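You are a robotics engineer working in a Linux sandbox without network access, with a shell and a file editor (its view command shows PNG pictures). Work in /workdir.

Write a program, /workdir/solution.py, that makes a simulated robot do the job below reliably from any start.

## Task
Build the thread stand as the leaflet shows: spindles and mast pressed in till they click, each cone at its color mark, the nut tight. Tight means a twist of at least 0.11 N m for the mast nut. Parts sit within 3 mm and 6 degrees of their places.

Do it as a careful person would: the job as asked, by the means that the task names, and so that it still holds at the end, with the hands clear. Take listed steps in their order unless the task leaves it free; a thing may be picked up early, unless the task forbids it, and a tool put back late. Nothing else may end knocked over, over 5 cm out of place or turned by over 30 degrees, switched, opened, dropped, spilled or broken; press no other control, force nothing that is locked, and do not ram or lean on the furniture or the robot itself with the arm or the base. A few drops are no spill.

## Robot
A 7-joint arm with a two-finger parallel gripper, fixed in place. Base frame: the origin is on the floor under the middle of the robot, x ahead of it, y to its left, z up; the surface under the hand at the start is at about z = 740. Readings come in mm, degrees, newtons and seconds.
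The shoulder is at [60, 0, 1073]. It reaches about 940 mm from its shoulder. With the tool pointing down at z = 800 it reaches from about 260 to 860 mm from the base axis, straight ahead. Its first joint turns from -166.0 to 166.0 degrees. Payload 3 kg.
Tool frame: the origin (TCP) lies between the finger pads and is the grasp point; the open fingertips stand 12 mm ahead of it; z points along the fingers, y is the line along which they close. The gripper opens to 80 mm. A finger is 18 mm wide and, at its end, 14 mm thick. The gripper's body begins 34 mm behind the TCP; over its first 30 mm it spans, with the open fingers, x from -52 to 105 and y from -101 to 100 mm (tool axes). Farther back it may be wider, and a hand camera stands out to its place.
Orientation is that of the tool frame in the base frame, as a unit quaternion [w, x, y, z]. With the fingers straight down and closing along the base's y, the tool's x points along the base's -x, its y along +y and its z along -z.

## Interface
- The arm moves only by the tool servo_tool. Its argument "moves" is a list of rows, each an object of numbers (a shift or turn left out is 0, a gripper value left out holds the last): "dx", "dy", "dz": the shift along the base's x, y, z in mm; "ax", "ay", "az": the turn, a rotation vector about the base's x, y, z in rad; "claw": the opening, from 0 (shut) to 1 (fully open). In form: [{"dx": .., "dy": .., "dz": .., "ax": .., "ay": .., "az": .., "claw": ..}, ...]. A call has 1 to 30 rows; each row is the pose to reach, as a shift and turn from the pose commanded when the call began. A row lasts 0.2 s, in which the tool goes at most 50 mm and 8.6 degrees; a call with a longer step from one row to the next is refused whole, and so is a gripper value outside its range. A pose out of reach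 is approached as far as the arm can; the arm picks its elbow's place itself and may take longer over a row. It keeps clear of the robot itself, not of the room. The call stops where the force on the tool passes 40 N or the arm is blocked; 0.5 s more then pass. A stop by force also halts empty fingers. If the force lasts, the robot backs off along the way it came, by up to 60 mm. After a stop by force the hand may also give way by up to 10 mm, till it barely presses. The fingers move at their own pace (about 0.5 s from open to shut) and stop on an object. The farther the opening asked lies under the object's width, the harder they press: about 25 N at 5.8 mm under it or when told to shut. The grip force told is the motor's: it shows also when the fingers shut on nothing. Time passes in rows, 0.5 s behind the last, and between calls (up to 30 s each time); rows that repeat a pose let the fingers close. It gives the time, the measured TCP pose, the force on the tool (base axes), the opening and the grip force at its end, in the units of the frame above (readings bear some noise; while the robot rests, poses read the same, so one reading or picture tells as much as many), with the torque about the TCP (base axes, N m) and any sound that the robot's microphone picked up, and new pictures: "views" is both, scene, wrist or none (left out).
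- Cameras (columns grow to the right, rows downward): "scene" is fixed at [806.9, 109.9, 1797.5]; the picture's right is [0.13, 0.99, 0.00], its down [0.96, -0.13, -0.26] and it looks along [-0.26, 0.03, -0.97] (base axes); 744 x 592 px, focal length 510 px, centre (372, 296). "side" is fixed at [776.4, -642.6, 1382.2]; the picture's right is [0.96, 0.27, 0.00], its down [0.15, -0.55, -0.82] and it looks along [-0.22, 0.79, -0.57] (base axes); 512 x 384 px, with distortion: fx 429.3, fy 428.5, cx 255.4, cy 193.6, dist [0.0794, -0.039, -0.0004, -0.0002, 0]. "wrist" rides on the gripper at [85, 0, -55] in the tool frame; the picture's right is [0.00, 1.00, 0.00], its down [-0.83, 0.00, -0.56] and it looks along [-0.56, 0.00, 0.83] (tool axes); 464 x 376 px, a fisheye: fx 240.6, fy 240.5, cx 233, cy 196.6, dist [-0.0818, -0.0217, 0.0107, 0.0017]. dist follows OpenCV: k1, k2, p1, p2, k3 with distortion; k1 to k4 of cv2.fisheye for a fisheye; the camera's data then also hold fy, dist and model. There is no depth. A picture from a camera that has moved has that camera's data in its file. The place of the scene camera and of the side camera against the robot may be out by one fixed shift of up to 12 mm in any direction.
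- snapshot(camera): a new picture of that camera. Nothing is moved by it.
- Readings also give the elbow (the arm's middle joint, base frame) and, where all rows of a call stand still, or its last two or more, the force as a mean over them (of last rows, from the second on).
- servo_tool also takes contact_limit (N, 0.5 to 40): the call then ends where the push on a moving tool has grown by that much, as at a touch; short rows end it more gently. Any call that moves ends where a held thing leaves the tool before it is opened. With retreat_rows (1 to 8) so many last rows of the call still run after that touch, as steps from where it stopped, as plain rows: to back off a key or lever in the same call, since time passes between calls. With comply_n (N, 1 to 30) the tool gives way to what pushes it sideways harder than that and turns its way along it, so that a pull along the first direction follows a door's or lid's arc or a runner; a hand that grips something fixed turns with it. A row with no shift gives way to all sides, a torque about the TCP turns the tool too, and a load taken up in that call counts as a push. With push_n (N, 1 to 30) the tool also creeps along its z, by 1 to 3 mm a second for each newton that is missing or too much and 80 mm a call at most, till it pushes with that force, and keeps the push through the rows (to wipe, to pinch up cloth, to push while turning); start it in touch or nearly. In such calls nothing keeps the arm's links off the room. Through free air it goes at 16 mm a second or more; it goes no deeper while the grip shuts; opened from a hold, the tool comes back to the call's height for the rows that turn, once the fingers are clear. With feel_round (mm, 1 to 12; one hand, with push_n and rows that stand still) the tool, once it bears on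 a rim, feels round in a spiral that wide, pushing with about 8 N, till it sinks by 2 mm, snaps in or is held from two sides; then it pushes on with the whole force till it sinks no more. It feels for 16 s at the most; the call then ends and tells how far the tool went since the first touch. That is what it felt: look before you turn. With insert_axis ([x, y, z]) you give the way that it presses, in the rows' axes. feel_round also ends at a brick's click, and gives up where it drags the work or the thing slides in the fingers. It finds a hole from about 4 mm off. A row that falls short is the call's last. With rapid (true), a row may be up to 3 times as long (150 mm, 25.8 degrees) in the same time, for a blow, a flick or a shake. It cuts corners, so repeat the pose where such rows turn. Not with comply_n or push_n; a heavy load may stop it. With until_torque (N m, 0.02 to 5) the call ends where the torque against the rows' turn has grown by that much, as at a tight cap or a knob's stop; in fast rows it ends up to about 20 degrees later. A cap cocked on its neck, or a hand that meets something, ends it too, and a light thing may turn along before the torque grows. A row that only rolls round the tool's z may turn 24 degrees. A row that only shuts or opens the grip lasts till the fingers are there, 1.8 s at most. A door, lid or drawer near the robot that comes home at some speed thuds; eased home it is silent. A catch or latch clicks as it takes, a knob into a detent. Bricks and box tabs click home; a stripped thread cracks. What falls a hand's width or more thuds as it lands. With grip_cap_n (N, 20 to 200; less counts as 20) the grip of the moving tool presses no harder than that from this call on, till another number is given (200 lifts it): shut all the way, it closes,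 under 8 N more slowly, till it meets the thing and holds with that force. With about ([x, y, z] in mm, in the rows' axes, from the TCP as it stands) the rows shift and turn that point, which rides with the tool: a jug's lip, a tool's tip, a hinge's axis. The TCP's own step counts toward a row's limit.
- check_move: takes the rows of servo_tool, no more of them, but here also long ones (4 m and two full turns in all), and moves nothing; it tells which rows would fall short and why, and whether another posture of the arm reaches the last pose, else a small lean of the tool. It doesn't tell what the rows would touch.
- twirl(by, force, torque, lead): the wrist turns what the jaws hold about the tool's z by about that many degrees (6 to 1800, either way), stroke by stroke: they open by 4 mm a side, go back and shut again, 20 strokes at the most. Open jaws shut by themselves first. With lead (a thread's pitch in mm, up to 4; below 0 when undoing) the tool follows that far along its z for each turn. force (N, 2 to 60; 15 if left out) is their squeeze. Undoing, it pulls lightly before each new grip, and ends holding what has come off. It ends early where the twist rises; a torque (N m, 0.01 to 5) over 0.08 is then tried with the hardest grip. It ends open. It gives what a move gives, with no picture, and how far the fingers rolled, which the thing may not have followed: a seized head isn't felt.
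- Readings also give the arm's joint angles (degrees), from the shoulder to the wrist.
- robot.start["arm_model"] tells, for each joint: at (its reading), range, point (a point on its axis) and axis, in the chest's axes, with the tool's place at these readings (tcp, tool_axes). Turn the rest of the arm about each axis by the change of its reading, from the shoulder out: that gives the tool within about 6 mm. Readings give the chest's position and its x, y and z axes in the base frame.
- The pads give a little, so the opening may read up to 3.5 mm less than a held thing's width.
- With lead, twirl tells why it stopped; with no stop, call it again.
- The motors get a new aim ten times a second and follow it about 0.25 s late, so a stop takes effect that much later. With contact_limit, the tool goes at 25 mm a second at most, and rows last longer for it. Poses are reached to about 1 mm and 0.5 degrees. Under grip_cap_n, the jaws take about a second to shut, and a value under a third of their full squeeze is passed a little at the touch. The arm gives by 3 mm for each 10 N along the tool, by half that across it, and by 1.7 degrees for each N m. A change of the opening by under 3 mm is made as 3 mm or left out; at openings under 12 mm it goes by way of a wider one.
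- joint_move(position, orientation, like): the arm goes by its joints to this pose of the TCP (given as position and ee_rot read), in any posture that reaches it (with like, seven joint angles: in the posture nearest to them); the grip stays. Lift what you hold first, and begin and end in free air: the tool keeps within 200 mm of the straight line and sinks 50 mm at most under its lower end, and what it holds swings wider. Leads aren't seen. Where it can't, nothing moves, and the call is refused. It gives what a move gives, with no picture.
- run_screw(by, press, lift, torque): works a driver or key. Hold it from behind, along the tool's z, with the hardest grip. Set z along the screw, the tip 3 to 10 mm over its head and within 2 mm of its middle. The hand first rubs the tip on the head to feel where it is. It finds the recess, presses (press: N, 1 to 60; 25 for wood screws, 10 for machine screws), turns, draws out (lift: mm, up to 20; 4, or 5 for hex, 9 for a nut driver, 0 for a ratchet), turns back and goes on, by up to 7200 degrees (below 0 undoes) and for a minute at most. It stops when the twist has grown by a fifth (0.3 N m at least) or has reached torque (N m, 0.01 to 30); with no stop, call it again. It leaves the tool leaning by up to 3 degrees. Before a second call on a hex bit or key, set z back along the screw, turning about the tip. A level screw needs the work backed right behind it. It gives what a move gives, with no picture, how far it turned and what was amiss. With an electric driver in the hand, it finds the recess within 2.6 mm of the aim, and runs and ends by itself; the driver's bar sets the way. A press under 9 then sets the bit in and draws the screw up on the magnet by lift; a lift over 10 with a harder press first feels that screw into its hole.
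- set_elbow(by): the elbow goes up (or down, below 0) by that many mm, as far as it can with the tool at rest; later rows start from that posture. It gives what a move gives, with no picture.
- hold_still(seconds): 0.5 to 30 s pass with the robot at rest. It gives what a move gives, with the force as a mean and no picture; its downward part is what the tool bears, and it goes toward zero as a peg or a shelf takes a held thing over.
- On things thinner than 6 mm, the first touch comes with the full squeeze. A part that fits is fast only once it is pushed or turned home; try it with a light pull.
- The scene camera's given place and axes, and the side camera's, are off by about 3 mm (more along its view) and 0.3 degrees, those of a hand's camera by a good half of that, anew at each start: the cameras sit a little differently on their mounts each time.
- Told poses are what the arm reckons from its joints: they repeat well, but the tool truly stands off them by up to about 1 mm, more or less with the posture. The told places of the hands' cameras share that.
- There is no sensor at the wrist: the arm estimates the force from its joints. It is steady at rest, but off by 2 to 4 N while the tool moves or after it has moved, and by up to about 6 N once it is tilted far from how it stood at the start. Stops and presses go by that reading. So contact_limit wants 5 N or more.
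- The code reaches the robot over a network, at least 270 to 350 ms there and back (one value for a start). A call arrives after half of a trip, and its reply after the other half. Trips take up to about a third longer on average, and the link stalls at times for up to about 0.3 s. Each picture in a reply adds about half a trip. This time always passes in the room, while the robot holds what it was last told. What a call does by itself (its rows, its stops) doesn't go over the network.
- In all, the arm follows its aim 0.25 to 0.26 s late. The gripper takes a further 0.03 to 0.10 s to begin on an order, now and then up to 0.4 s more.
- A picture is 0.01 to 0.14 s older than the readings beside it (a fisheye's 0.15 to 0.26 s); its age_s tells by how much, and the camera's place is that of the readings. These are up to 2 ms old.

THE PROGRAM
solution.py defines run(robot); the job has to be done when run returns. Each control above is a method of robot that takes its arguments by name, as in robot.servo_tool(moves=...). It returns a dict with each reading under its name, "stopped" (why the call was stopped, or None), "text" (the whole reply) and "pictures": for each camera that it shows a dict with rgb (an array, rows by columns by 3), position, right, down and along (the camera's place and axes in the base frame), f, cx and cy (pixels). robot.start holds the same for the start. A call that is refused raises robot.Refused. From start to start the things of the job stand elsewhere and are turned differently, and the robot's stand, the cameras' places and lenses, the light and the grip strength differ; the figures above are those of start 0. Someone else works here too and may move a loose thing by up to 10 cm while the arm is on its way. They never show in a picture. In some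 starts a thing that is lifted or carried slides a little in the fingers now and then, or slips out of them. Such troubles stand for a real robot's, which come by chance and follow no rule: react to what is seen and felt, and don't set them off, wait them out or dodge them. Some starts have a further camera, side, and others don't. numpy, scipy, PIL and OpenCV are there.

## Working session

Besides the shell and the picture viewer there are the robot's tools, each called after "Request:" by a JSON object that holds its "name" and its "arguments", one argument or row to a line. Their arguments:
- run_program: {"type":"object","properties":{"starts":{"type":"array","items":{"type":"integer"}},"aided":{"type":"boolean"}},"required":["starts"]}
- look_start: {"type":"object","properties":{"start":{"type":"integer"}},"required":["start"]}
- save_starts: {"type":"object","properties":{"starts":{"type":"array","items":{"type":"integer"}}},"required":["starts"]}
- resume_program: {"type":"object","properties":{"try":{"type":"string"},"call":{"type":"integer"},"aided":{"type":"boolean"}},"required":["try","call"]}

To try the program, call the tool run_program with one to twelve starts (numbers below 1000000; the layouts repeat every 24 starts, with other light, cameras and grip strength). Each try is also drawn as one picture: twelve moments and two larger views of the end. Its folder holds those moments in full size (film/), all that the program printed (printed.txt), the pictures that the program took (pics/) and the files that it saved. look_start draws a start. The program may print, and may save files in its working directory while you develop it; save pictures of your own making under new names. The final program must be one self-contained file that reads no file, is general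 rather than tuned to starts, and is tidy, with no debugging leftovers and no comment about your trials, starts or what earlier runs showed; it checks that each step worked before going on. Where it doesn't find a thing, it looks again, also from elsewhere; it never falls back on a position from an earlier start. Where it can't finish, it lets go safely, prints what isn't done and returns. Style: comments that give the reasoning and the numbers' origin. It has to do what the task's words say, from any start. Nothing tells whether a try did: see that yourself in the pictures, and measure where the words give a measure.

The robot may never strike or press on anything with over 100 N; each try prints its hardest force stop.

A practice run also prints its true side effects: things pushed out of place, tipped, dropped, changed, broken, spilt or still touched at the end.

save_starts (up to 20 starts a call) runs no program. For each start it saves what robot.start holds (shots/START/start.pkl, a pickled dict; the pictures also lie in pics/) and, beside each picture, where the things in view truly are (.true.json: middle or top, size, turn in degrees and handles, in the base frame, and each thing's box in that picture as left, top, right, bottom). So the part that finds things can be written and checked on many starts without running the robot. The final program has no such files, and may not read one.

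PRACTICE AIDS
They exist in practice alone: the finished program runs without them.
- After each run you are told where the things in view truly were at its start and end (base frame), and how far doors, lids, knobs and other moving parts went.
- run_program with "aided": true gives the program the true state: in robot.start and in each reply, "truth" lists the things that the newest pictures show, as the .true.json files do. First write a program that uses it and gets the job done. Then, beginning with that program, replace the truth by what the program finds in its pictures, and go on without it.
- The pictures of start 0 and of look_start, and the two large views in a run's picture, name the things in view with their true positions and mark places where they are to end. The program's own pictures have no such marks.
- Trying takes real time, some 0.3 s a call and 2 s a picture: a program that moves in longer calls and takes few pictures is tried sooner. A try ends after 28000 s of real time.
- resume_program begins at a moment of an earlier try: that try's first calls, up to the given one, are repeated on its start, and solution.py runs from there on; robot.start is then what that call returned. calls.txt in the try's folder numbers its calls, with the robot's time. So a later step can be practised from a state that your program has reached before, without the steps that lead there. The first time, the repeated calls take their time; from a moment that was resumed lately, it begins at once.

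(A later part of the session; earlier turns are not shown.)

```bash
cd /workdir && cat src/e_arm.py src/f_space.py
```

```text
# ---------------------------------------------------------------------------- the arm

class Joints:
    """The arm's model: which poses it reaches with the elbow up, and where its links then are."""

    MARGINS = np.array([6, 6, 6, 2, 8, 6, 8])       # kept from the joints' limits

    def __init__(self, start):
        model = start["arm_model"]
        chest = Pose(start["chest position"], np.array(start["chest axes"], float).T)
        self.at = np.radians(model["at"])
        self.low, self.high = np.radians(np.array(model["range"], float).T
                                         + [self.MARGINS, -self.MARGINS])
        self.points = chest.out(np.array(model["point"], float))
        self.axes = unit(np.array(model["axis"], float) @ chest.axes.T)
        tool_axes = Rotation.from_matrix(np.array(model["tool_axes"], float).T).as_matrix()
        self.tool = chest @ Pose(model["tcp"], tool_axes)
        self.shoulder = self.points[1]

    def forward(self, q):
        """For rows of joint angles: the joints' points and axes, the TCP and the tool's axes."""
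        axes, shift = np.tile(np.eye(3), (len(q), 1, 1)), np.zeros((len(q), 3))
        joint_points, joint_axes = [], []
        for point, axis, angle in zip(self.points, self.axes, (q - self.at).T):
            joint_points.append(axes @ point + shift)
            joint_axes.append(axes @ axis)
            axes = axes @ Rotation.from_rotvec(angle[:, None] * axis).as_matrix()
            shift = joint_points[-1] - axes @ point
        return (np.stack(joint_points, 1), np.stack(joint_axes, 1),
                axes @ self.tool.origin + shift, axes @ self.tool.axes)

    def solve(self, poses):
        """For poses in the base frame: whether each is reached, and its wrist and elbow."""
        goal, goal_axes = np.array([p.origin for p in poses]), np.array([p.axes for p in poses])
        first = np.array([bearing(p.origin - 200 * p.axes[:, 2] - self.shoulder) for p in poses])
        heading = np.array([heading_and_lean(p.axes)[0] for p in poses])
        q = np.tile([0.0, 10, 0, 110, 0, 60, 0], (len(poses), 1))
        q[:, 0], q[:, 6] = first, wrap(first - heading, -45)
        q = np.radians(q)
        free = np.array([1, 1, 0, 1, 1, 1, 1])      # the third joint at 0 keeps the elbow up
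        for _ in range(30):
            points, axes, tcp, tool_axes = self.forward(q)
            miss = np.c_[(goal - tcp) / 300, Rotation.from_matrix(
                goal_axes @ tool_axes.transpose(0, 2, 1)).as_rotvec()]
            rates = np.concatenate([np.cross(axes, tcp[:, None] - points) / 300, axes], 2)
            rates = rates * free[:, None]
            step = rates @ np.linalg.solve(rates.transpose(0, 2, 1) @ rates + 0.002 * np.eye(6),
                                           miss[..., None])
            q = np.clip(q + np.clip(step[..., 0], -0.35, 0.35), self.low, self.high)
        # An elbow bent by less than 35 degrees is nearly stretched and holds the tool badly.
        reached = (abs(miss).max(axis=1) < 0.004) & (q[:, 3] > np.radians(35))
        return reached, points[:, 4], points[:, 3]


class Slipped(Failed):
    """The held thing has left the fingers."""


class Arm:
    """The robot's calls in the kit's frame, with the commanded pose kept track of."""

    FAST, CAREFUL, SLOW = 45.0, 20.0, 4.0       # mm a row

    def __init__(self, robot):
        self.robot = robot
        self.joints = Joints(robot.start)
        self.kit, self.mount, self.white = IDENTITY, np.zeros(6), np.ones(3)
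        self.note(robot.start)
        self.aim = self.pose

    def set_frame(self, kit):
        change = kit.inverse() @ self.kit
        self.kit, self.pose, self.aim = kit, change @ self.pose, change @ self.aim

    @property
    def shoulder(self):
        return self.kit.into(self.joints.shoulder)

    def note(self, reply):
        self.reply = reply
        told = Rotation.from_quat(np.roll(reply["ee_rot"], -1)).as_matrix()
        self.pose = self.kit.inverse() @ Pose(reply["position"], told)
        self.opening, self.squeeze = reply["opening"], reply["finger_force"]
        return reply

    def reaches(self, poses):
        reached, wrist, elbow = self.joints.solve([self.kit @ p for p in poses])
        return reached, self.kit.into(wrist), self.kit.into(elbow)

    def look(self, camera="wrist"):
        picture = self.robot.snapshot(camera=camera)["pictures"][camera]
        if camera != "wrist":
            return View(picture, self.kit)
        view = View(picture, self.kit, self.mount, self.white)
        fingers, body, _ = hand_blocks(self.opening, self.pose)
        view.hand, view.tool = fingers + body[:3], self.pose
        return view

    def rows(self, path):
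        return [dict(zip(("dx", "dy", "dz", "ax", "ay", "az"), map(float, np.r_[
            self.kit.axes @ (pose.origin - self.aim.origin),
            self.kit.axes @ np.radians(turn_between(self.aim.axes, pose.axes))])))
            for pose in path]

    def could_follow(self, path):
        """Asks the robot, which knows its own body and present posture."""
        some = [path[i] for i in np.unique(np.linspace(0, len(path) - 1, 16).round().astype(int))]
        try:
            return "fall short" not in self.robot.check_move(moves=self.rows(some))["text"]
        except self.robot.Refused:
            return False

    def follow(self, path, opening=None, **options):
        """Runs the poses as rows. Gives why it stopped, or None."""
        for first in range(0, len(path), 30):
            part = path[first:first + 30]
            rows = self.rows(part)
            if opening is not None:
                rows[0]["claw"] = float(np.clip(opening / 80, 0, 1))
            reply = self.note(self.robot.servo_tool(moves=rows, **options))
            stopped = reply["stopped"] or ("out of reach" if "out of reach" in reply["text"] else None)
            self.aim = self.pose if stopped else part[-1]
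            if stopped:
                return stopped
        return None

    def move(self, path, opening=None):
        """A move through free air, which has to arrive."""
        stopped = self.follow(path + path[-1:], opening)
        if stopped and "left the tool" in stopped:
            raise Slipped("it slipped out of the fingers")
        if stopped:
            raise Failed("the arm was stopped: " + stopped)
        # Poses are reached to about 1 mm and 0.5 degrees. More than that is left over from
        # a push, which has moved the commanded pose.
        if self.misses(path[-1]) > 1.3:
            self.aim = self.pose
            self.follow(line(self.aim, path[-1], self.CAREFUL) + path[-1:])
            if self.misses(path[-1]) > 4:
                self.aim = self.pose
                raise Failed("the arm fell short of its pose")

    def misses(self, goal):
        return max(length(self.pose.origin - goal.origin),
                   1.5 * length(turn_between(self.pose.axes, goal.axes)))

    def go(self, goal, speed=CAREFUL, opening=None):
        self.move(line(self.aim, goal, speed), opening)

    def feel(self, goal, limit, speed=SLOW):
        """Goes straight toward the goal till the push grows by limit (N). True at a touch."""
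        start = self.aim
        stopped = self.follow(line(start, goal, speed), contact_limit=limit)
        if stopped and "left the tool" in stopped:
            raise Slipped("it slipped out of the fingers")
        if stopped:
            way = unit(goal.origin - start.origin)      # the command stays on the row's line
            self.aim = start.shifted(way * (way @ (self.pose.origin - start.origin)))
        return bool(stopped)

    def feel_round(self, push):
        """Seeks the hole in a spiral, as far round as the robot can find it, and pushes down."""
        self.follow([self.aim] * 3, push_n=push, feel_round=4, insert_axis=[0, 0, -1])
        self.aim = self.pose

    def grip(self, opening):
        self.follow([self.aim] * 2, opening)

    def heard(self, *sounds):
        return any(sound in row for row in self.reply["text"].splitlines()
                   if row.startswith("heard") for sound in sounds)


def paced(pose_at, speed):
    """Rows along a path (a pose for each share from 0 to 1), with a gentle start and end."""
    shares = np.linspace(0, 1, 13)
    poses = [pose_at(s) for s in shares]
    turn_rate = min(8.0, 1.0 + speed / 5)       # degrees a row; 8.6 are allowed
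    effort = np.cumsum([0] + [max(length(b.origin - a.origin) / speed, 1e-6,
                                  length(turn_between(a.axes, b.axes)) / turn_rate)
                              for a, b in zip(poses, poses[1:])])
    steps = np.ones(int(np.ceil(effort[-1])))
    if len(steps) > 1 and speed > Arm.CAREFUL / 2:
        steps = np.r_[0.5, steps[1:], 0.5]
    return [pose_at(s) for s in np.interp(steps.cumsum() / steps.sum() * effort[-1], effort, shares)]


def line(start, goal, speed):
    spin = turn_between(start.axes, goal.axes)
    return paced(lambda s: Pose(start.origin + s * (goal.origin - start.origin),
                                turn(s * spin) @ start.axes), speed)


def arc(start, goal, shoulder, speed):
    """Rows that swing round the shoulder, turning the hand the way that its last joint can."""
    def polar(pose, near):
        offset = pose.origin - shoulder
        side = wrap(bearing(offset), near)
        heading, lean = heading_and_lean(pose.axes)
        # The last joint lets the hand face from 119 degrees right to 209 left of the arm.
        return np.r_[side, length(offset[:2]), pose.origin[2],
                     side + wrap(heading - side, 45), turn(-side * UP) @ lean]

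    def pose_at(share):
        side, radius, z, heading, *lean = a + share * (b - a)
        return Pose(shoulder + radius * compass(side) + (z - shoulder[2]) * UP,
                    turn(turn(side * UP) @ lean) @ hand_down(heading))

    a = polar(start, 0)
    b = polar(goal, a[0])
    return paced(pose_at, speed)


# ---------------------------------------------------------------------------- room to move

CAMERA = np.array([85.0, 0.0, -55.0])       # the hand camera's place in the tool's frame


@lru_cache(maxsize=None)
def hand_skin(opening):
    """Points on the fingers and on the rest of the hand, closer together than a rod is thick."""
    fingers, body, camera = hand_blocks(opening)
    rest = np.vstack([block.skin(7.5) for block in body + camera])
    return np.vstack([block.skin(5) for block in fingers]), rest[rest[:, 2] > -119]


class Space:
    """What stands where, and the moves that keep the hand and its load clear of it."""

    def __init__(self, arm):
        self.arm = arm
        fixed = fixtures()
        self.floors, self.fixed = fixed[:3], fixed[3:]
        self.things = []        # parts and the bar, loose or built in
        self.load = None        # what the hand holds, in the tool's frame

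    def covers(self, but=None):
        """What may hide a part or be in its way."""
        return self.fixed + [thing for thing in self.things if thing is not but]

    def room(self, pose, opening, taken=None, floors=True):
        """The hand's clearance from what stands about; below 0 where it can't go.

        Only the fingers may come close to the floors (table, board, base) and to the thing
        that is to be taken.
        """
        fingers, rest = (pose.out(points) for points in hand_skin(round(opening)))
        wrist = pose.origin - np.outer(np.arange(125, 260, 25), pose.axes[:, 2])
        others = self.covers(taken)
        near = self.floors + [taken] * (taken is not None)
        if floors and (clearance(fingers, near, 1) < 0.6 or clearance(rest, near, 3) < 2.5):
            return -1.0
        room = clearance(fingers, others, 30) - 1.5
        if room > 0:
            room = clearance(rest, others, room + 3) - 3
        return min(room, clearance(wrist, others + self.floors, 90) - 52)

    def ranked(self, options, opening, taken=None, rise=0):
        """Yields the options (cost, pose, ...) that the arm can take, best first.

        The pose has to be in reach from above, too. Less than 20 mm of room adds to the cost.
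        """
        options, waiting = sorted(options, key=lambda option: option[0]), []
        for first in range(0, len(options), 40):
            some = options[first:first + 40]
            poses = [option[1].at_height(max(z, option[1].origin[2] + up))
                     for option in some for z, up in ((0, 0), (870, rise), (980, rise))]
            reached, wrists, _ = self.arm.reaches(poses)
            for i, option in enumerate(some):
                while waiting and waiting[0][0] <= option[0]:
                    yield heapq.heappop(waiting)[2]
                if not reached[3 * i:3 * i + 3].all():
                    continue
                room = min(self.room(option[1], opening, taken),
                           clearance(wrists[3 * i][None], self.floors + self.fixed, 120) - 80)
                if room > 0:
                    crowding = 6 * max(0.0, 1 - room / 20) ** 2
                    heapq.heappush(waiting, (option[0] + crowding, first + i, option))
        while waiting:
            yield heapq.heappop(waiting)[2]

    def best(self, options, opening, taken=None, rise=0):
        """The best option that the robot confirms it can get to from here, or None."""
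        for option in islice(self.ranked(options, opening, taken, rise), 10):
            path = self.route(option[1].shifted(rise * UP), opening)
            if path and self.arm.could_follow(path + [option[1]]):
                return option
        return None

    def turning_cost(self, pose):
        """A small cost for turning the hand far, or near to the end of its last joint."""
        heading, lean = heading_and_lean(pose.axes)
        twist = wrap(heading - bearing(pose.origin - self.arm.shoulder), 45)
        now = wrap(heading_and_lean(self.arm.aim.axes)[0]
                   - bearing(self.arm.aim.origin - self.arm.shoulder), 45)
        return abs(twist - now) / 200 + (abs(twist - 45) / 130) ** 4

    def route(self, goal, opening):
        """Rows that go up, swing across at the least safe height and come down at the goal."""
        start, shoulder = self.arm.aim, self.arm.shoulder
        load = self.load.skin(8) if self.load is not None else None
        z = max(start.origin[2], goal.origin[2])
        if length((goal.origin - start.origin)[:2]) > 130:
            # Loose things may have been moved since they were seen; the tallest is a cone.
            points = np.vstack([*hand_skin(round(opening)), *[load] * (load is not None)])
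            hanging = max(-(points @ pose.axes[2]).min() for pose in (start, goal))
            z = max(z, BOARD + CONES["red"].height + 20 + hanging)
        for z in np.arange(z, 1200, 20):
            high_start, high_goal = start.at_height(z), goal.at_height(z)
            if all(self.room(pose, opening, floors=False) > 12
                   and (load is None or clearance(pose.out(load), self.covers(), 16) > 15)
                   for pose in [high_start] + arc(high_start, high_goal, shoulder, 22)):
                speed = Arm.FAST if load is None else 0.8 * Arm.FAST
                legs = [line(start, high_start, speed), arc(high_start, high_goal, shoulder, speed),
                        line(high_goal, goal, 0.7 * speed)]
                return [pose for leg in legs for pose in leg]
        return None

    def travel(self, goal, opening=None):
        path = self.route(goal, max(self.arm.opening, opening or 0))
        if path is None:
            raise Failed("no clear way for the hand")
        self.arm.move(path, opening)

    def view_of(self, target, distance, heading, slant=10.0):
        """Takes a picture of the target from as near to this way as the arm can.

        The slant is that of the line of sight, from straight down toward the heading.
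        """
        options = []
        for turned, tilt, more, farther in product(
                (0, 20, -20, 45, -45, 90, -90, 135, -135, 180), (0, 20, -20, 40), (0, 15, 30),
                (0, 50, 110)):
            # The camera sees from just behind the tool's z to 55 degrees ahead of it.
            if -4 <= slant + more - tilt <= 46:
                axes, angle = hand_down(heading + turned, tilt), np.radians(slant + more)
                eye = target + (distance + farther) * (
                    np.cos(angle) * UP - np.sin(angle) * compass(heading + turned))
                options.append((abs(turned) / 30 + abs(tilt) / 12 + more / 15 + farther / 40,
                                Pose(eye - axes @ CAMERA, axes)))
        option = self.best(options, 80 if self.load is None else self.arm.opening)
        if option is None:
            raise Failed("no place to look from")
        self.travel(option[1])
        return self.arm.look()
```

```bash
cd /workdir && cat src/g_eyes.py
```

```text
# ---------------------------------------------------------------------------- finding things

class Lost(Failed):
    """A part is not where it was last seen."""


class Eyes:
    """Finds the kit and its parts, and keeps the picture of the table up to date."""

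    # Points that the hand camera looks at to cover the board and the table round it.
    SURVEY = ((330, -40), (330, -220), (110, -260), (-110, -260), (-330, -230), (-330, -10))
    GROUND = (-540, 540, -365, 130)

    def __init__(self, space):
        self.space, self.arm = space, space.arm

    def find_kit(self, scene):
        """Sets the kit's frame: roughly from the scene camera, then from the base's holes."""
        arm = self.arm
        for aside in (50, -100, None):
            kit, quality = kit_in_scene(View(scene))
            if quality > 0.4:
                arm.set_frame(kit)
                if self.calibrate_on_base():
                    return
            if aside is not None:
                # The arm may have hidden the board: swing it away, high up, and look again.
                side = bearing(arm.aim.origin - arm.shoulder) + aside
                arm.go(arm.aim.at_height(1120), Arm.FAST)
                goal = Pose(arm.shoulder + 420 * compass(side), hand_down(side)).at_height(1120)
                arm.move(arc(arm.aim, goal, arm.shoulder, Arm.FAST))
                scene = arm.look("scene").picture
        raise Failed("the stand's base is not to be seen")

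    def calibrate_on_base(self):
        """Looks at the base's five holes from several sides. False if they aren't there."""
        arm, sightings = self.arm, []
        middle = BASE_HOLES.mean(axis=0)
        for distance, heading, slant in ((270, 90, 15), (190, 160, 20), (170, 90, 35),
                                         (170, 90, 5), (190, 20, 20), (200, -60, 15)):
            view = self.space.view_of(middle, distance, heading, slant)
            found = dark_holes(view, (-190, 190, -190, -30), BASE, 8.5)
            pairs = match_holes(found, BASE_HOLES, 5.0)
            if len(pairs) >= (4 if sightings else 5):
                sightings.append((view.picture, [i for i, _ in pairs],
                                  view.project(np.array([point for _, point in pairs]))))
                kit, arm.mount, error = calibrate(sightings, arm.kit)
                arm.set_frame(kit)
            elif not sightings and distance < 200:
                return False
        return len(sightings) >= 3 and error < 1.0

    def read_marks(self):
        """The colours of the marks on the base's front, in the order of the spindle holes."""
        top = np.array([[x, y, BASE] for x in range(-130, 131, 20) for y in (-145, -105)], float)
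        patch = np.array([[x, 0, z] for x in (-6, -3, 0, 3, 6) for z in (-12.5, -11, -9.5)])
        for heading, slant in ((90, 45), (70, 55), (110, 35)):
            view = self.space.view_of(np.array([0, BASE_AREA[2], 760.0]), 200, heading, slant)
            # The base's top is white, which gives the camera's colour cast.
            view.white = self.arm.white = np.median(view.colours(view.project(top)), axis=0)
            share = {(colour, i): view.has_colour(colour, patch + [x, BASE_AREA[2], BASE]).mean()
                     for colour in CONES for i, x in enumerate(SPINDLE_HOLES[:, 0])}
            order = max(permutations(CONES), key=lambda o: sum(share[c, i] for i, c in enumerate(o)))
            if sum(share[colour, i] > 0.4 for i, colour in enumerate(order)) >= 3:
                return order
        raise Failed("the colour marks can't be read")

    def find_rods(self):
        """Looks along the rack, whose six holes are 40 mm apart, for the spindles and masts."""
        holes = [np.array([RACK_AREA[0] + 17 + 40 * i, -10, BOARD]) for i in range(6)]
        views = [self.space.view_of(np.array([x, -10, 820.0]), 170, heading, 30)
                 for x, heading in ((-345, 90), (-225, 70))]
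        for hole in holes:
            tried = []
            for kind in (SPINDLE, LOWER_MAST, UPPER_MAST):
                # A mast's shoulder rests on the rack, and a spindle's foot on the board.
                rod = Part.standing(kind, hole + UP * 2 * (kind is not SPINDLE))
                rod, _ = slide(views, rod, 2.5, self.space.fixed)
                tried.append(settle(views, rod, self.space.fixed))
            rod, score = max(tried, key=lambda pair: pair[1])
            if score > ROD_SEEN:
                self.space.things.append(rod)

    def note_parts(self, views, area, wanted):
        """Adds what the views show of the wanted parts (how many of each kind)."""
        space = self.space
        for kind, count in wanted.items():
            space.things += discover(views, kind, area, space.floors[2:] + space.covers(), count)

    def survey(self, wanted, heading=90):
        views = [self.space.view_of(np.array([x, y, 760.0]), 260, heading, 12) for x, y in self.SURVEY]
        self.note_parts(views, self.GROUND, wanted)

    def search(self, kind, near):
        """Looks for one more part of a kind: round a place, then all over from two sides."""
        count = len(self.space.things)
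        if near is not None:
            target = np.array([near[0], near[1], 760.0])
            views = [self.space.view_of(target, 240, heading, slant)
                     for heading, slant in ((90, 5), (45, 25))]
            area = np.clip(np.repeat(near[:2], 2) + [-170, 170, -170, 170],
                           np.repeat(self.GROUND[::2], 2), np.repeat(self.GROUND[1::2], 2))
            self.note_parts(views, area, {kind: 1})
        for heading in (90, 30):
            if len(self.space.things) == count:
                self.survey({kind: 1}, heading)
        if len(self.space.things) == count:
            raise Failed(f"no {kind.name} is to be seen")

    def forget(self, part):
        self.space.things.remove(part)
        raise Lost("it isn't where it was last seen")

    def renew(self, part, seen):
        self.space.things[self.space.things.index(part)] = seen
        return seen

    def look_at(self, part, heading):
        """Looks down on a part from close by. Gives the part as it is now, and the view."""
        in_hole = part.kind.rod and part.tilt < 10
        view = self.space.view_of(part.point(part.kind.grip), 170 if part.kind is BAR else 130,
                                  heading, 20 if in_hole else 5)
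        covers = self.space.covers(part)
        if in_hole or part.kind is BAR:
            seen, score = settle([view], slide([view], part, 3, covers)[0], covers)
        else:
            seen, score = recognise([view], part.kind, part.middle, 10, covers)
        if score < (ROD_SEEN if in_hole else SEEN):
            self.forget(part)
        return self.renew(part, seen), view

    def look_again(self, part, first):
        """Checks from where the hand is that the part is still there, and fits it to both views."""
        view, covers = self.arm.look(), self.space.covers(part)
        if slide([view], part, 5, covers)[1] < ROD_SEEN:
            self.forget(part)
        return self.renew(part, settle([first, view], part, covers)[0])

    def check_load(self):
        """Measures how the held part sits in the fingers. It may have slid down or swung."""
        view, covers = self.arm.look(), self.space.covers()
        held = self.space.load.moved(view.tool)
        slid, score = slide([view], held, 14, covers, ways=(UP,))
        if score < likeness([view], held, covers)[0] + 0.08:
            slid = held
        seen = fit([view], slid, (0.7, 0.2, 1.0, 0.7, 2.5, 0.7 if held.kind is BAR else 2.5),
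                   covers, view.tool.axes, view.tool.origin)
        if likeness([view], seen, covers)[0] > ROD_SEEN:
            self.space.load = seen.moved(view.tool.inverse())

    def height_over(self, target):
        """How far above its seat a part is seen from where the hand is, or None if it isn't."""
        view, covers = self.arm.look(), self.space.covers()
        seen, score = slide([view], target, 4, covers, ways=(UP,))
        if score < SURE:
            stuck, stuck_score = slide([view], target.shifted(35 * UP), 32, covers, ways=(UP,))
            if stuck_score > score + 0.1:
                seen, score = stuck, stuck_score
        return seen.middle[2] - target.middle[2] if score > ROD_SEEN else None
```

```bash
cd /workdir && cat src/h_hands.py
```

```text
# ---------------------------------------------------------------------------- handling parts

# How far the hand can lie over before it meets a table that its fingertips are near: with the
# camera underneath (a slant above 0), and the other way.
FLATTEST = (-58.0, 33.0)


def righting_lean(kind):
    """A lean from which a part still drops back on its foot: half of that at which it tips."""
    return 0.0 if kind.rod else 0.55 * np.degrees(np.arctan2(kind.radii[0], 0.45 * kind.height))


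def slant_of(part, axes):
    """The angle between the fingers and the part's axis, signed as the tilt of hand_down."""
    return float(np.degrees(np.arctan2(-part.axis @ axes[:, 0], -part.axis @ axes[:, 2])))


def placeable(kind, slant):
    """Whether a part held at this slant can go straight to its place."""
    return abs(slant) < (62 if kind.rod or kind in CONES.values() else 8 if kind is NUT else 25)


class Hands:
    """Picks parts up, carries them and lets them go."""

    def __init__(self, space, eyes):
        self.space, self.eyes, self.arm = space, eyes, space.arm

    def grasps(self, part):
        """Ways to take a part, as (cost, pose). The fingers close across its axis."""
        kind, options = part.kind, []
        if kind is BAR:     # rolled by about 16 degrees, the hand fits between base and leaflet
            choices = [(roll ** 2 / 25, part.pose.axes @ turn(side * roll * EX) @ hand_down(heading))
                       for roll, side, heading in product((0, 16, 17.5, 19), (1, -1), (0, 180))]
        else:
            choices = []
            frame = turn(swing(UP, part.axis)) if part.tilt > 3 else np.eye(3)
            first = bearing(part.axis) if part.tilt > 8 else 0
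            slants = np.arange(-50, 51, 10) if part.tilt < 8 else np.arange(-175, 181, 5)
            for slant, spin in product(slants, range(0, 360, 15 if part.tilt < 35 else 180)):
                axes = frame @ hand_down(first + spin, slant)
                tilt = angle_between(axes[:, 2], -UP)
                left = abs(slant - np.clip(slant, *FLATTEST))   # its lean if it is stood down
                if placeable(kind, slant):
                    cost = abs(slant) / 5 + tilt / 30
                elif left <= righting_lean(kind):
                    cost = 12 + left / 4 + tilt / 15
                else:
                    cost = 30 + tilt / 10
                if tilt < 60 and (part.tilt > 35 or abs(slant) < 60):
                    choices.append((cost, axes))
        fingers = hand_skin(round(kind.width + 8))[0]
        for cost, axes in choices:
            pose = Pose(part.point(kind.grip if part.tilt < 35 else min(kind.grip, kind.height - 8)), axes)
            # The fingertips stay over what the part rests on.
            points = pose.out(fingers[fingers[:, 2] > 0])
            sunk = max(0.0, (floor_under(points) - points[:, 2]).max() + 1.0)
            if sunk < 14:
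                pose = pose.shifted(sunk * way_up(pose))
                options.append((cost + sunk / 4 * (kind is PAD) + self.space.turning_cost(pose), pose))
        return options

    def choose_grasp(self, part):
        """The best grasp and the opening for it: 18 mm more than the part, less where it's tight."""
        options = self.grasps(part)
        width = 2 * part.kind.radius(part.kind.grip - 12)
        choices = [(option, opening) for opening in (width + 18, width + 9)
                   for option in [self.space.best(options, opening, part)] if option]
        if not choices:
            raise Failed("the hand can't get at it")
        option, opening = min(choices, key=lambda c: c[0][0] - c[1] / 5)
        return option[1], opening

    def take(self, part):
        """Looks at a part twice, goes down to it by touch, grips it and lifts it."""
        arm, space = self.arm, self.space
        grasp, opening = self.choose_grasp(part)
        part, view = self.eyes.look_at(part, heading_and_lean(grasp.axes)[0])
        for _ in range(3):
            grasp, opening = self.choose_grasp(part)
            hover = self.hover_for(grasp, part, opening)
            if arm.misses(hover) < 8:
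                break
            space.travel(hover, opening)
            # It may have been moved meanwhile, so the last look is from right above it.
            part = self.eyes.look_again(part, view)
        arm.go(hover, opening=opening)
        if arm.feel(grasp, 7, 6) and length(arm.pose.origin - grasp.origin) > 2.5:
            arm.go(hover)
            space.things.remove(part)
            raise Lost("the hand met something on its way down")
        # Foam is pinched by 7 mm, which holds it with about 4 N.
        arm.grip(PAD.width - 8 if part.kind is PAD else 0)
        space.things.remove(part)
        width = 2 * part.kind.radius(part.kind.grip - 12)
        if arm.squeeze < 1.5 or not -9 < arm.opening - width < 5 or arm.opening < 4:
            closed_at = arm.opening
            arm.grip(opening)
            arm.go(hover)
            raise Lost(f"the fingers closed to {closed_at:.0f} mm")
        # The pads centre the part between them and square it to their faces.
        load = part.moved(arm.pose.inverse())
        squared = turn(swing(load.pose.axes[:, 1], EY * np.sign(load.pose.axes[1, 1]))
                       if part.kind is BAR else swing(load.axis, load.axis * [1, 0, 1]))
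        pinch = load.point(max(part.kind.grip - 4, part.kind.height / 2))
        space.load = load.moved(Pose(pinch * [1, 0, 1] - squared @ pinch, squared))
        arm.go(arm.aim.shifted(way_up(grasp) * 30), 10)

    @staticmethod
    def hover_for(grasp, part, opening):
        """The pose on the way to the grasp with the fingertips 15 mm short of the part."""
        up = way_up(grasp)
        near = part.skin(8)
        near = near[np.linalg.norm(np.cross(near - grasp.origin, up), axis=1) < 45]
        fingers = grasp.out(hand_skin(round(opening))[0])
        return grasp.shifted(up * ((near @ up).max() - (fingers @ up).min() + 15))

    def holding(self, target):
        """The hand's poses that put the held part at the target, turned every way round."""
        load = self.space.load
        spins = (0, 180) if load.kind is BAR else range(0, 360, 15)
        return [target.pose @ Pose(np.zeros(3), turn(UP * spin)) @ load.pose.inverse() for spin in spins]

    def bring(self, target, onto, entry, drops=(0,)):
        """Carries the held part to hang over its target. entry is how far it sinks in.

        Gives the hand's pose for the target, and how far short of that it has to let go; None
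        if the part can't be put there with this hold.
        """
        arm, space = self.arm, self.space
        if not placeable(target.kind, slant_of(space.load, np.eye(3))):
            return None
        for _ in range(3):
            options = [(drop / 6 + space.turning_cost(pose), pose.shifted(drop * UP), drop)
                       for pose in self.holding(target) for drop in drops]
            option = space.best(options, arm.opening + 12, onto, entry + 20)
            if option is None:
                return None
            goal, before = option[1].shifted(-option[2] * UP), space.load
            space.travel(goal.shifted((entry + 20) * UP))
            self.eyes.check_load()
            better = goal @ before.pose @ space.load.pose.inverse()
            if length(better.origin - goal.origin) < 2.5 and length(turn_between(goal.axes, better.axes)) < 3:
                break
        arm.go(better.shifted((entry + 5) * UP), 10)
        return better, option[2]

    def let_go(self):
        """Takes any push off, opens by 6 mm a side (more for foam) and rises clear of the part."""
        arm = self.arm
        wider = 16 if self.space.load.kind is PAD else 12
        self.space.load = None
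        arm.follow([arm.pose] * 3, arm.opening + wider)
        arm.go(arm.aim.shifted(45 * way_up(arm.aim)))

    def free_spots(self, radius):
        """Level places with room round them, as (cost, point on the floor)."""
        ring = radius * np.array([compass(a) for a in range(0, 360, 45)])
        things = self.space.floors[2:] + self.space.covers()
        spots = []
        for x, y in product(np.arange(-490, 491, 35.0), np.arange(-300, -30, 30.0)):
            spot = np.array([x, y, 0.0])
            floors = floor_under(spot + ring)
            spot[2] = floors[0]
            room = clearance(spot + np.outer((4, 20), UP), things, 150) - radius
            if np.ptp(floors) == 0 and room > 25:
                spots.append((-room / 30 + length((spot - self.arm.aim.origin)[:2]) / 250
                              + abs(length((spot - self.arm.shoulder)[:2]) - 540) / 100, spot))
        return sorted(spots, key=lambda pair: pair[0])[:30]

    def resting_options(self):
        """Poses of the hand that stand the held part down or lay it down, as (cost, pose).

        A part that can't be stood up with this hold is laid across the arm's reach, the way
        in which the hand can lie over farthest.
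        """
        load, shoulder = self.space.load, self.arm.shoulder
        kind, skin, options = load.kind, load.skin(8), []
        slant = slant_of(load, np.eye(3))
        spots = self.free_spots(kind.width / 2 + 12)
        for tilt in {*np.arange(-55, 56, 5.0), float(np.clip(slant, -58, 58))}:
            lean = abs(wrap(slant - tilt))
            if lean <= righting_lean(kind):
                cost, lying = lean / 5, False
            elif abs(lean - 92) < (30 if kind is HOLDER else 8):
                cost, lying = 20 + abs(lean - 92) / 6 + abs(tilt) / 10, True
            else:
                continue
            for heading in range(0, 360, 15):
                axes = hand_down(heading, tilt)
                points = skin @ axes.T
                offset = [*(axes @ load.middle)[:2], points[:, 2].min()]
                for spot_cost, spot in spots:
                    radial = abs(np.cos(np.radians(heading - bearing(spot - shoulder))))
                    options.append((cost + spot_cost + 8 * radial * lying, Pose(spot - offset, axes)))
        return options

    def parking_options(self):
        """Poses of the hand that lay the bar on the table beside the board."""
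        options = []
        for x, y in product((-500, -475, 475, 500), (-190, -150, -110, -70)):
            bar = Bar([x, y, TABLE + 4], 90)
            room = clearance(bar.skin(20), self.space.covers(), 70)
            away = length((bar.middle - self.arm.shoulder)[:2])
            options += [(-room / 10 + abs(away - 520) / 150 + self.space.turning_cost(pose), pose)
                        for pose in self.holding(bar) if room > 15]
        return options

    def set_down(self):
        """Puts the held part on a free spot, to be taken again with a better hold."""
        arm, space = self.arm, self.space
        options = self.parking_options() if space.load.kind is BAR else self.resting_options()
        # Where the fingertips stand out under the part, it drops the last few millimetres.
        option = space.best([(cost + drop / 2, pose.shifted(drop * UP))
                             for cost, pose in options for drop in (0, 2.5, 5, 8)], arm.opening + 12)
        if option is None:
            raise Failed("there is no room to set it down")
        space.travel(option[1].shifted(18 * UP))
        arm.feel(option[1].shifted(-1 * UP), 5, 3)
        part = space.load.moved(arm.pose)
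        lowest = min(part.skin(8), key=lambda point: point[2])
        part = part.shifted((floor_under(part.middle) - lowest[2]) * UP)
        if part.kind is not BAR and part.tilt <= righting_lean(part.kind) + 3:
            foot = part.point(0)
            part = Part.standing(part.kind, [*foot[:2], floor_under(foot)])
        self.let_go()
        space.things.append(part)
        return part


def way_up(pose):
    """The steepest way along the fingers' faces: the hand goes that way without pushing the part."""
    return unit(UP - pose.axes[2, 1] * pose.axes[:, 1])
```

```bash
cd /workdir && cat src/i_job.py src/z_run.py dev_wrap.py
```

```text
# ---------------------------------------------------------------------------- the job

class Job:
    """The leaflet's steps."""

    TRIES = 8       # for one part; standing a fallen one up takes three of them

    def __init__(self, robot):
        self.robot = robot
        self.arm = Arm(robot)
        self.space = Space(self.arm)
        self.eyes = Eyes(self.space)
        self.hands = Hands(self.space, self.eyes)
        self.built = []
        self.last_place = None      # where a part was when it got lost

    def steps(self, colours):
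        """Each part at its seat, with what it goes onto and how it is fitted there."""
        spindles = [Part.standing(SPINDLE, hole - HOLE_DEPTH * UP) for hole in SPINDLE_HOLES]
        lower = Part.standing(LOWER_MAST, MAST_HOLE - HOLE_DEPTH * UP)
        upper = Part.standing(UPPER_MAST, lower.point(LOWER_MAST.height - HOLE_DEPTH))
        shoulder = upper.point(116)
        on_pads = SPINDLE_HOLES + PAD.height * UP
        return [
            *[(spindle, None, self.press_in) for spindle in spindles],
            *[(Part.standing(PAD, hole), spindle, self.slip_on)
              for hole, spindle in zip(SPINDLE_HOLES, spindles)],
            *[(Part.standing(HOLDER, foot), spindle, self.slip_on)
              for foot, spindle in zip(on_pads, spindles)],
            (lower, None, self.press_in),
            *[(Part.standing(CONES[colour], foot), spindle, self.slip_on)
              for colour, foot, spindle in zip(colours, on_pads, spindles)],
            (upper, lower, self.press_in),
            (Bar(shoulder + BAR.height / 2 * UP), upper, self.slip_on),
            (Part.standing(NUT, shoulder + BAR.height * UP), upper, self.screw_on)]

    def run(self):
        eyes, left = self.eyes, None
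        try:
            eyes.find_kit(self.robot.start["pictures"]["scene"])
            left = self.steps(eyes.read_marks())
            eyes.find_rods()
            eyes.note_parts([self.space.view_of(np.array([0, 0, 769.0]), 170, 90, 15)],
                            (-200, 200, -100, 40), {BAR: 1})
            eyes.survey({**dict.fromkeys(CONES.values(), 1), PAD: 4, NUT: 1, HOLDER: 4})
            # The hand fits between the leaflet and the base only while the base is bare, so
            # the bar is picked up early and waits on the table.
            self.attempt(BAR, self.hands.set_down)
            while left:
                target, onto, fit_it = left[0]
                self.attempt(target.kind, lambda: self.build_in(target, onto, fit_it))
                left.pop(0)
            print("The thread stand is built.")
        except (Failed, self.robot.Refused) as trouble:
            names = "all parts" if left is None else ", ".join(step[0].kind.name for step in left)
            print(f"Stopped: {trouble}. Not fitted: {names}.")
        self.withdraw()

    def attempt(self, kind, action):
        """Takes a part of this kind and runs the action with it, till that succeeds."""
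        for _ in range(self.TRIES):
            try:
                if self.space.load is None:
                    self.hands.take(self.loose_part(kind))
                if action():
                    return
            except Failed as trouble:
                print(f"{kind.name}: {trouble}")
                self.recover(trouble)
        raise Failed(f"the {kind.name} could not be fitted")

    def loose_part(self, kind):
        """The loose part of this kind that is easiest to take; it is searched for if need be."""
        def loose():
            return [part for part in self.space.things if part.kind is kind and part not in self.built]

        def effort(part):
            option = next(self.space.ranked(self.hands.grasps(part), kind.width + 12, part), None)
            return 99 if option is None else option[0]

        if self.last_place is not None or not loose():
            near, self.last_place = self.last_place, None
            self.eyes.search(kind, near)
        part = min(loose(), key=effort)
        self.taking = part
        return part

    def recover(self, trouble):
        """Gets the hand clear after a step that failed."""
        arm, space = self.arm, self.space
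        if isinstance(trouble, Lost):
            self.last_place = self.taking.middle
        if isinstance(trouble, Slipped):
            self.last_place, space.load = space.load.moved(arm.pose).middle, None
            arm.grip(min(arm.opening + 30, 80))
        arm.follow(line(arm.aim, arm.pose.shifted(40 * UP), 10))

    def build_in(self, target, onto, fit_it):
        """Puts the held part in its place. False if it had to be set down for a better hold."""
        if not fit_it(target, onto):
            self.hands.set_down()
            return False
        self.space.things.append(target)
        self.built.append(target)
        return True

    def above(self, goal):
        return self.arm.pose.origin[2] - goal.origin[2]

    def press_in(self, target, onto):
        """Presses a spindle or mast into its hole till it clicks."""
        arm = self.arm
        brought = self.hands.bring(target, onto, HOLE_DEPTH)
        if brought is None:
            return False
        goal = brought[0]
        arm.feel(goal.shifted(-2 * UP), 7)
        clicked = arm.heard("snap", "click")
        if not clicked and self.above(goal) > HOLE_DEPTH - 5:       # on the rim
            arm.feel_round(12)
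            clicked = arm.heard("snap", "click")
        # The catch takes up to 25 N, for which the arm gives by 8 mm.
        for limit in (28, 34):
            if not clicked:
                arm.feel(arm.aim.shifted(-(max(self.above(goal), 0) + 11) * UP), limit, 3)
                clicked = arm.heard("snap", "click")
        if not clicked:
            raise Failed("it did not click")
        self.hands.let_go()
        return True

    def slip_on(self, target, onto):
        """Threads a pad, holder, cone or the bar on its rod and sees that it is down."""
        arm = self.arm
        entry = onto.point(onto.kind.height)[2] - target.point(0)[2]
        # The hand's body meets the spindle's top before a pad or holder is down, so those
        # slide the rest of the way.
        brought = self.hands.bring(target, onto, entry, range(0, 46, 3) if target.kind in (PAD, HOLDER) else (0,))
        if brought is None:
            return False
        goal, short = brought
        if arm.feel(goal.shifted(short * UP), 6, 5) and self.above(goal) > max(entry - 8, short + 4):
            arm.feel_round(8)
            if self.above(goal) > max(entry - 8, short + 4):
                raise Failed("it did not go on")
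            if self.above(goal) > short + 2:
                arm.feel(arm.aim.at_height(goal.origin[2] + short), 8)
        self.hands.let_go()
        height = self.eyes.height_over(target)
        return True

    def screw_on(self, target, onto):
        """Sets the nut on the stud and turns it till it is tight."""
        arm = self.arm
        entry = onto.point(onto.kind.height)[2] - target.point(0)[2]
        brought = self.hands.bring(target, onto, entry)
        if brought is None:
            return False
        goal = brought[0]
        arm.feel(goal, 6, 3)
        if self.above(goal) > entry - 1.5:
            arm.feel_round(6)
        for _ in range(6):
            # 0.15 N m leaves a margin over the 0.11 asked for. The thread's pitch is 1 mm.
            reply = arm.note(self.robot.twirl(by=720, force=15, torque=0.15, lead=1.0))
            arm.aim = arm.pose
            if "rose to the torque" in reply["text"]:
                break
        self.hands.let_go()
        return True

    def withdraw(self):
        """Sets down what is still held and takes the hand up and away from the stand."""
        arm, space = self.arm, self.space
        try:
            if space.load is not None:
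                self.hands.set_down()
            side = bearing(arm.aim.origin - arm.shoulder)
            space.travel(Pose(arm.shoulder + 400 * compass(side), hand_down(side)).at_height(1120))
        except (Failed, self.robot.Refused) as trouble:
            print(f"The hand could not withdraw: {trouble}.")


def run(robot):
    Job(robot).run()


# ============================================================ development wrapper (not in the final file)
import pickle as _pk, time as _tm, traceback as _tb
np.set_printoptions(precision=1, suppress=True, linewidth=200)
_R = None
def _log(*a):
    _R.txt.write(f'[{_R.n} t{_R.t:.0f}] ' + ' '.join(str(x) for x in a) + '\n'); _R.txt.flush()
class _Rec:
    def __init__(s, robot):
        global _R; _R = s
        s._r = robot; s.start = robot.start; s.Refused = robot.Refused; s.n = 0; s.t0 = _tm.time(); s.t = 0
        s.f = open('log.pkl', 'wb'); s.txt = open('log.txt', 'w'); s.truth = robot.start.get('truth', [])
        s.save('start', {}, robot.start)
    def save(s, name, kw, r):
        r = dict(r)
        if r.get('pictures'):
            r['pictures'] = {k: dict(v, rgb=cv2.imencode('.jpg', v['rgb'][..., ::-1], [cv2.IMWRITE_JPEG_QUALITY, 97])[1]) for k, v in r['pictures'].items()}
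        _pk.dump((name, kw, r), s.f); s.f.flush()
    def __getattr__(s, name):
        def call(**kw):
            try:
                r = getattr(s._r, name)(**kw)
            except s._r.Refused as e:
                s.save(name, kw, dict(refused=str(e))); _log('REFUSED', name, e); raise
            s.n += 1; s.t = r.get('time', s.t); s.truth = r.get('truth', s.truth)
            s.save(name, kw, r)
            extra = [l[:110] for l in r['text'].splitlines() if l.startswith(('heard', 'stopped', 'stops', 'the tool went', 'fingers rolled')) or 'out of reach' in l]
            opts = {k: v for k, v in kw.items() if k not in ('moves', 'camera', 'insert_axis')}
            if name != 'check_move' and (extra or opts):
                _log('   ', name, opts, 'z', round(r['position'][2], 1), 'F', np.array(r['force']), 'op', r['opening'], [e.split(';')[0].replace('the force on the tool changed by as much as was asked', 'touch') for e in extra])
            return r
        return call
def _d(p):
    return None if p is None else f'{p.kind.name} {p.middle} T{p.tilt:.1f}/{bearing(p.axis):.0f}' + (f' yaw {bearing(p.pose.axes[:,0]):.1f}' if p.kind is BAR else '')
def _plain(p): return (p.kind.name, p.pose.origin, p.pose.axes)
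def _true(arm, p):
    key = {'foam pad': 'foam pad', 'cone holder': 'cone holder', 'spindle': 'spindle', 'guide bar': 'guide bar'}.get(p.kind.name, p.kind.name.replace(' cone', ' thread'))
    c = [(arm.kit.into(np.array(t['centre'], float)) - p.middle, t['tilt']) for t in _R.truth if key in t['name']]
    c = [x for x in c if length(x[0]) < 25]
    return 'true-est %s T%s' % min(c, key=lambda x: length(x[0])) if c else ''
def _tag(name, eyes, part):
    a = eyes.arm
    _pk.dump(('tag', dict(name=name, n=_R.n, kit=(a.kit.origin, a.kit.axes), mount=a.mount, white=a.white, tool=(a.pose.origin, a.pose.axes), opening=a.opening,
                          part=part and _plain(part), things=[_plain(t) for t in eyes.space.things]), {}), _R.f)
def _wrap(cls, name, after):
    old = getattr(cls, name)
    def new(self, *a, **k):
        pre = self.space.load if hasattr(self, 'space') else None
        try: r = old(self, *a, **k)
        except Failed as e:
            _log(name, 'FAILED', type(e).__name__, e, *[_d(x) for x in a if isinstance(x, Part)]); raise
        after(self, r, pre, *a); return r
    setattr(cls, name, new)
_look = Arm.look
def _look2(self, camera='wrist'):
    v = _look(self, camera); _R.view = v
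    if hasattr(_R, 'job') and camera == 'wrist':
        sp = _R.job.space; _tag('look', _R.job.eyes, sp.load and sp.load.moved(self.pose))
    return v
Arm.look = _look2
def _sc(self, p): return round(float(likeness([_R.view], p, self.space.covers(p))[0]), 2)
_wrap(Eyes, 'find_kit', lambda s, r, pre, *a: _log('kit', s.arm.kit.origin, round(bearing(s.arm.kit.axes[:, 0]), 1), s.arm.mount.round(2).tolist(), 'shoulder', s.arm.shoulder))
_wrap(Eyes, 'read_marks', lambda s, r, pre: _log('marks', r))
_wrap(Eyes, 'find_rods', lambda s, r, pre: _log('rods', [_d(p) for p in s.space.things]))
_wrap(Eyes, 'note_parts', lambda s, r, pre, v, a, w: _log('noted', [_d(p) for p in s.space.things if p.kind in w]))
_wrap(Eyes, 'look_at', lambda s, r, pre, p, h: _log('look_at', _d(r[0]), 'L', _sc(s, r[0]), 'was', p.middle - r[0].middle, _true(s.arm, r[0])))
_wrap(Eyes, 'look_again', lambda s, r, pre, p, v: _log('look_again', _d(r), 'L', _sc(s, r), 'was', p.middle - r.middle, _true(s.arm, r)))
def _cl(s, r, pre):
    n = s.space.load; h = n.moved(s.arm.pose)
    _log('check_load', n.kind.name, 'L', _sc(s, pre.moved(s.arm.pose)), '->', _sc(s, h), 'shift', n.point(n.kind.grip) - pre.point(n.kind.grip), 'foot', n.point(0) - pre.point(0), 'turn', turn_between(pre.pose.axes, n.pose.axes), _true(s.arm, h))
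_wrap(Eyes, 'check_load', _cl)
_wrap(Eyes, 'height_over', lambda s, r, pre, t: _log('height_over', t.kind.name, r if r is None else round(r, 1), 'L', _sc(s, t), _true(s.arm, t)))
def _hl(p): h, l = heading_and_lean(p.axes); return f'head {h:.0f} lean {length(l):.0f}'
_wrap(Hands, 'take', lambda s, r, pre, p: _log('TOOK', p.kind.name, _hl(s.arm.pose), 'slant', round(slant_of(s.space.load, np.eye(3))), 'op', s.arm.opening, s.arm.squeeze, 'load', s.space.load.point(p.kind.grip)))
_wrap(Hands, 'bring', lambda s, r, pre, t, *a: _log('brought', t.kind.name, r and (_hl(r[0]), 'goal z', round(r[0].origin[2], 1), 'short', r[1], 'off', (s.arm.pose.origin - r[0].origin)[:2])))
_wrap(Hands, 'set_down', lambda s, r, pre: _log('SET DOWN', _d(r), _hl(s.arm.pose)))
_wrap(Job, 'build_in', lambda s, r, pre, t, *a: _log('BUILT' if r else 'not built', t.kind.name, '\n'))
def run(robot):
    robot = _Rec(robot); robot.job = job = Job(robot)
    try: job.run()
    except Exception:
        _log(_tb.format_exc()); print(_tb.format_exc()[-700:])
    print('calls', robot.n, 'time', round(robot.t), 'real', round(_tm.time() - robot.t0))
```

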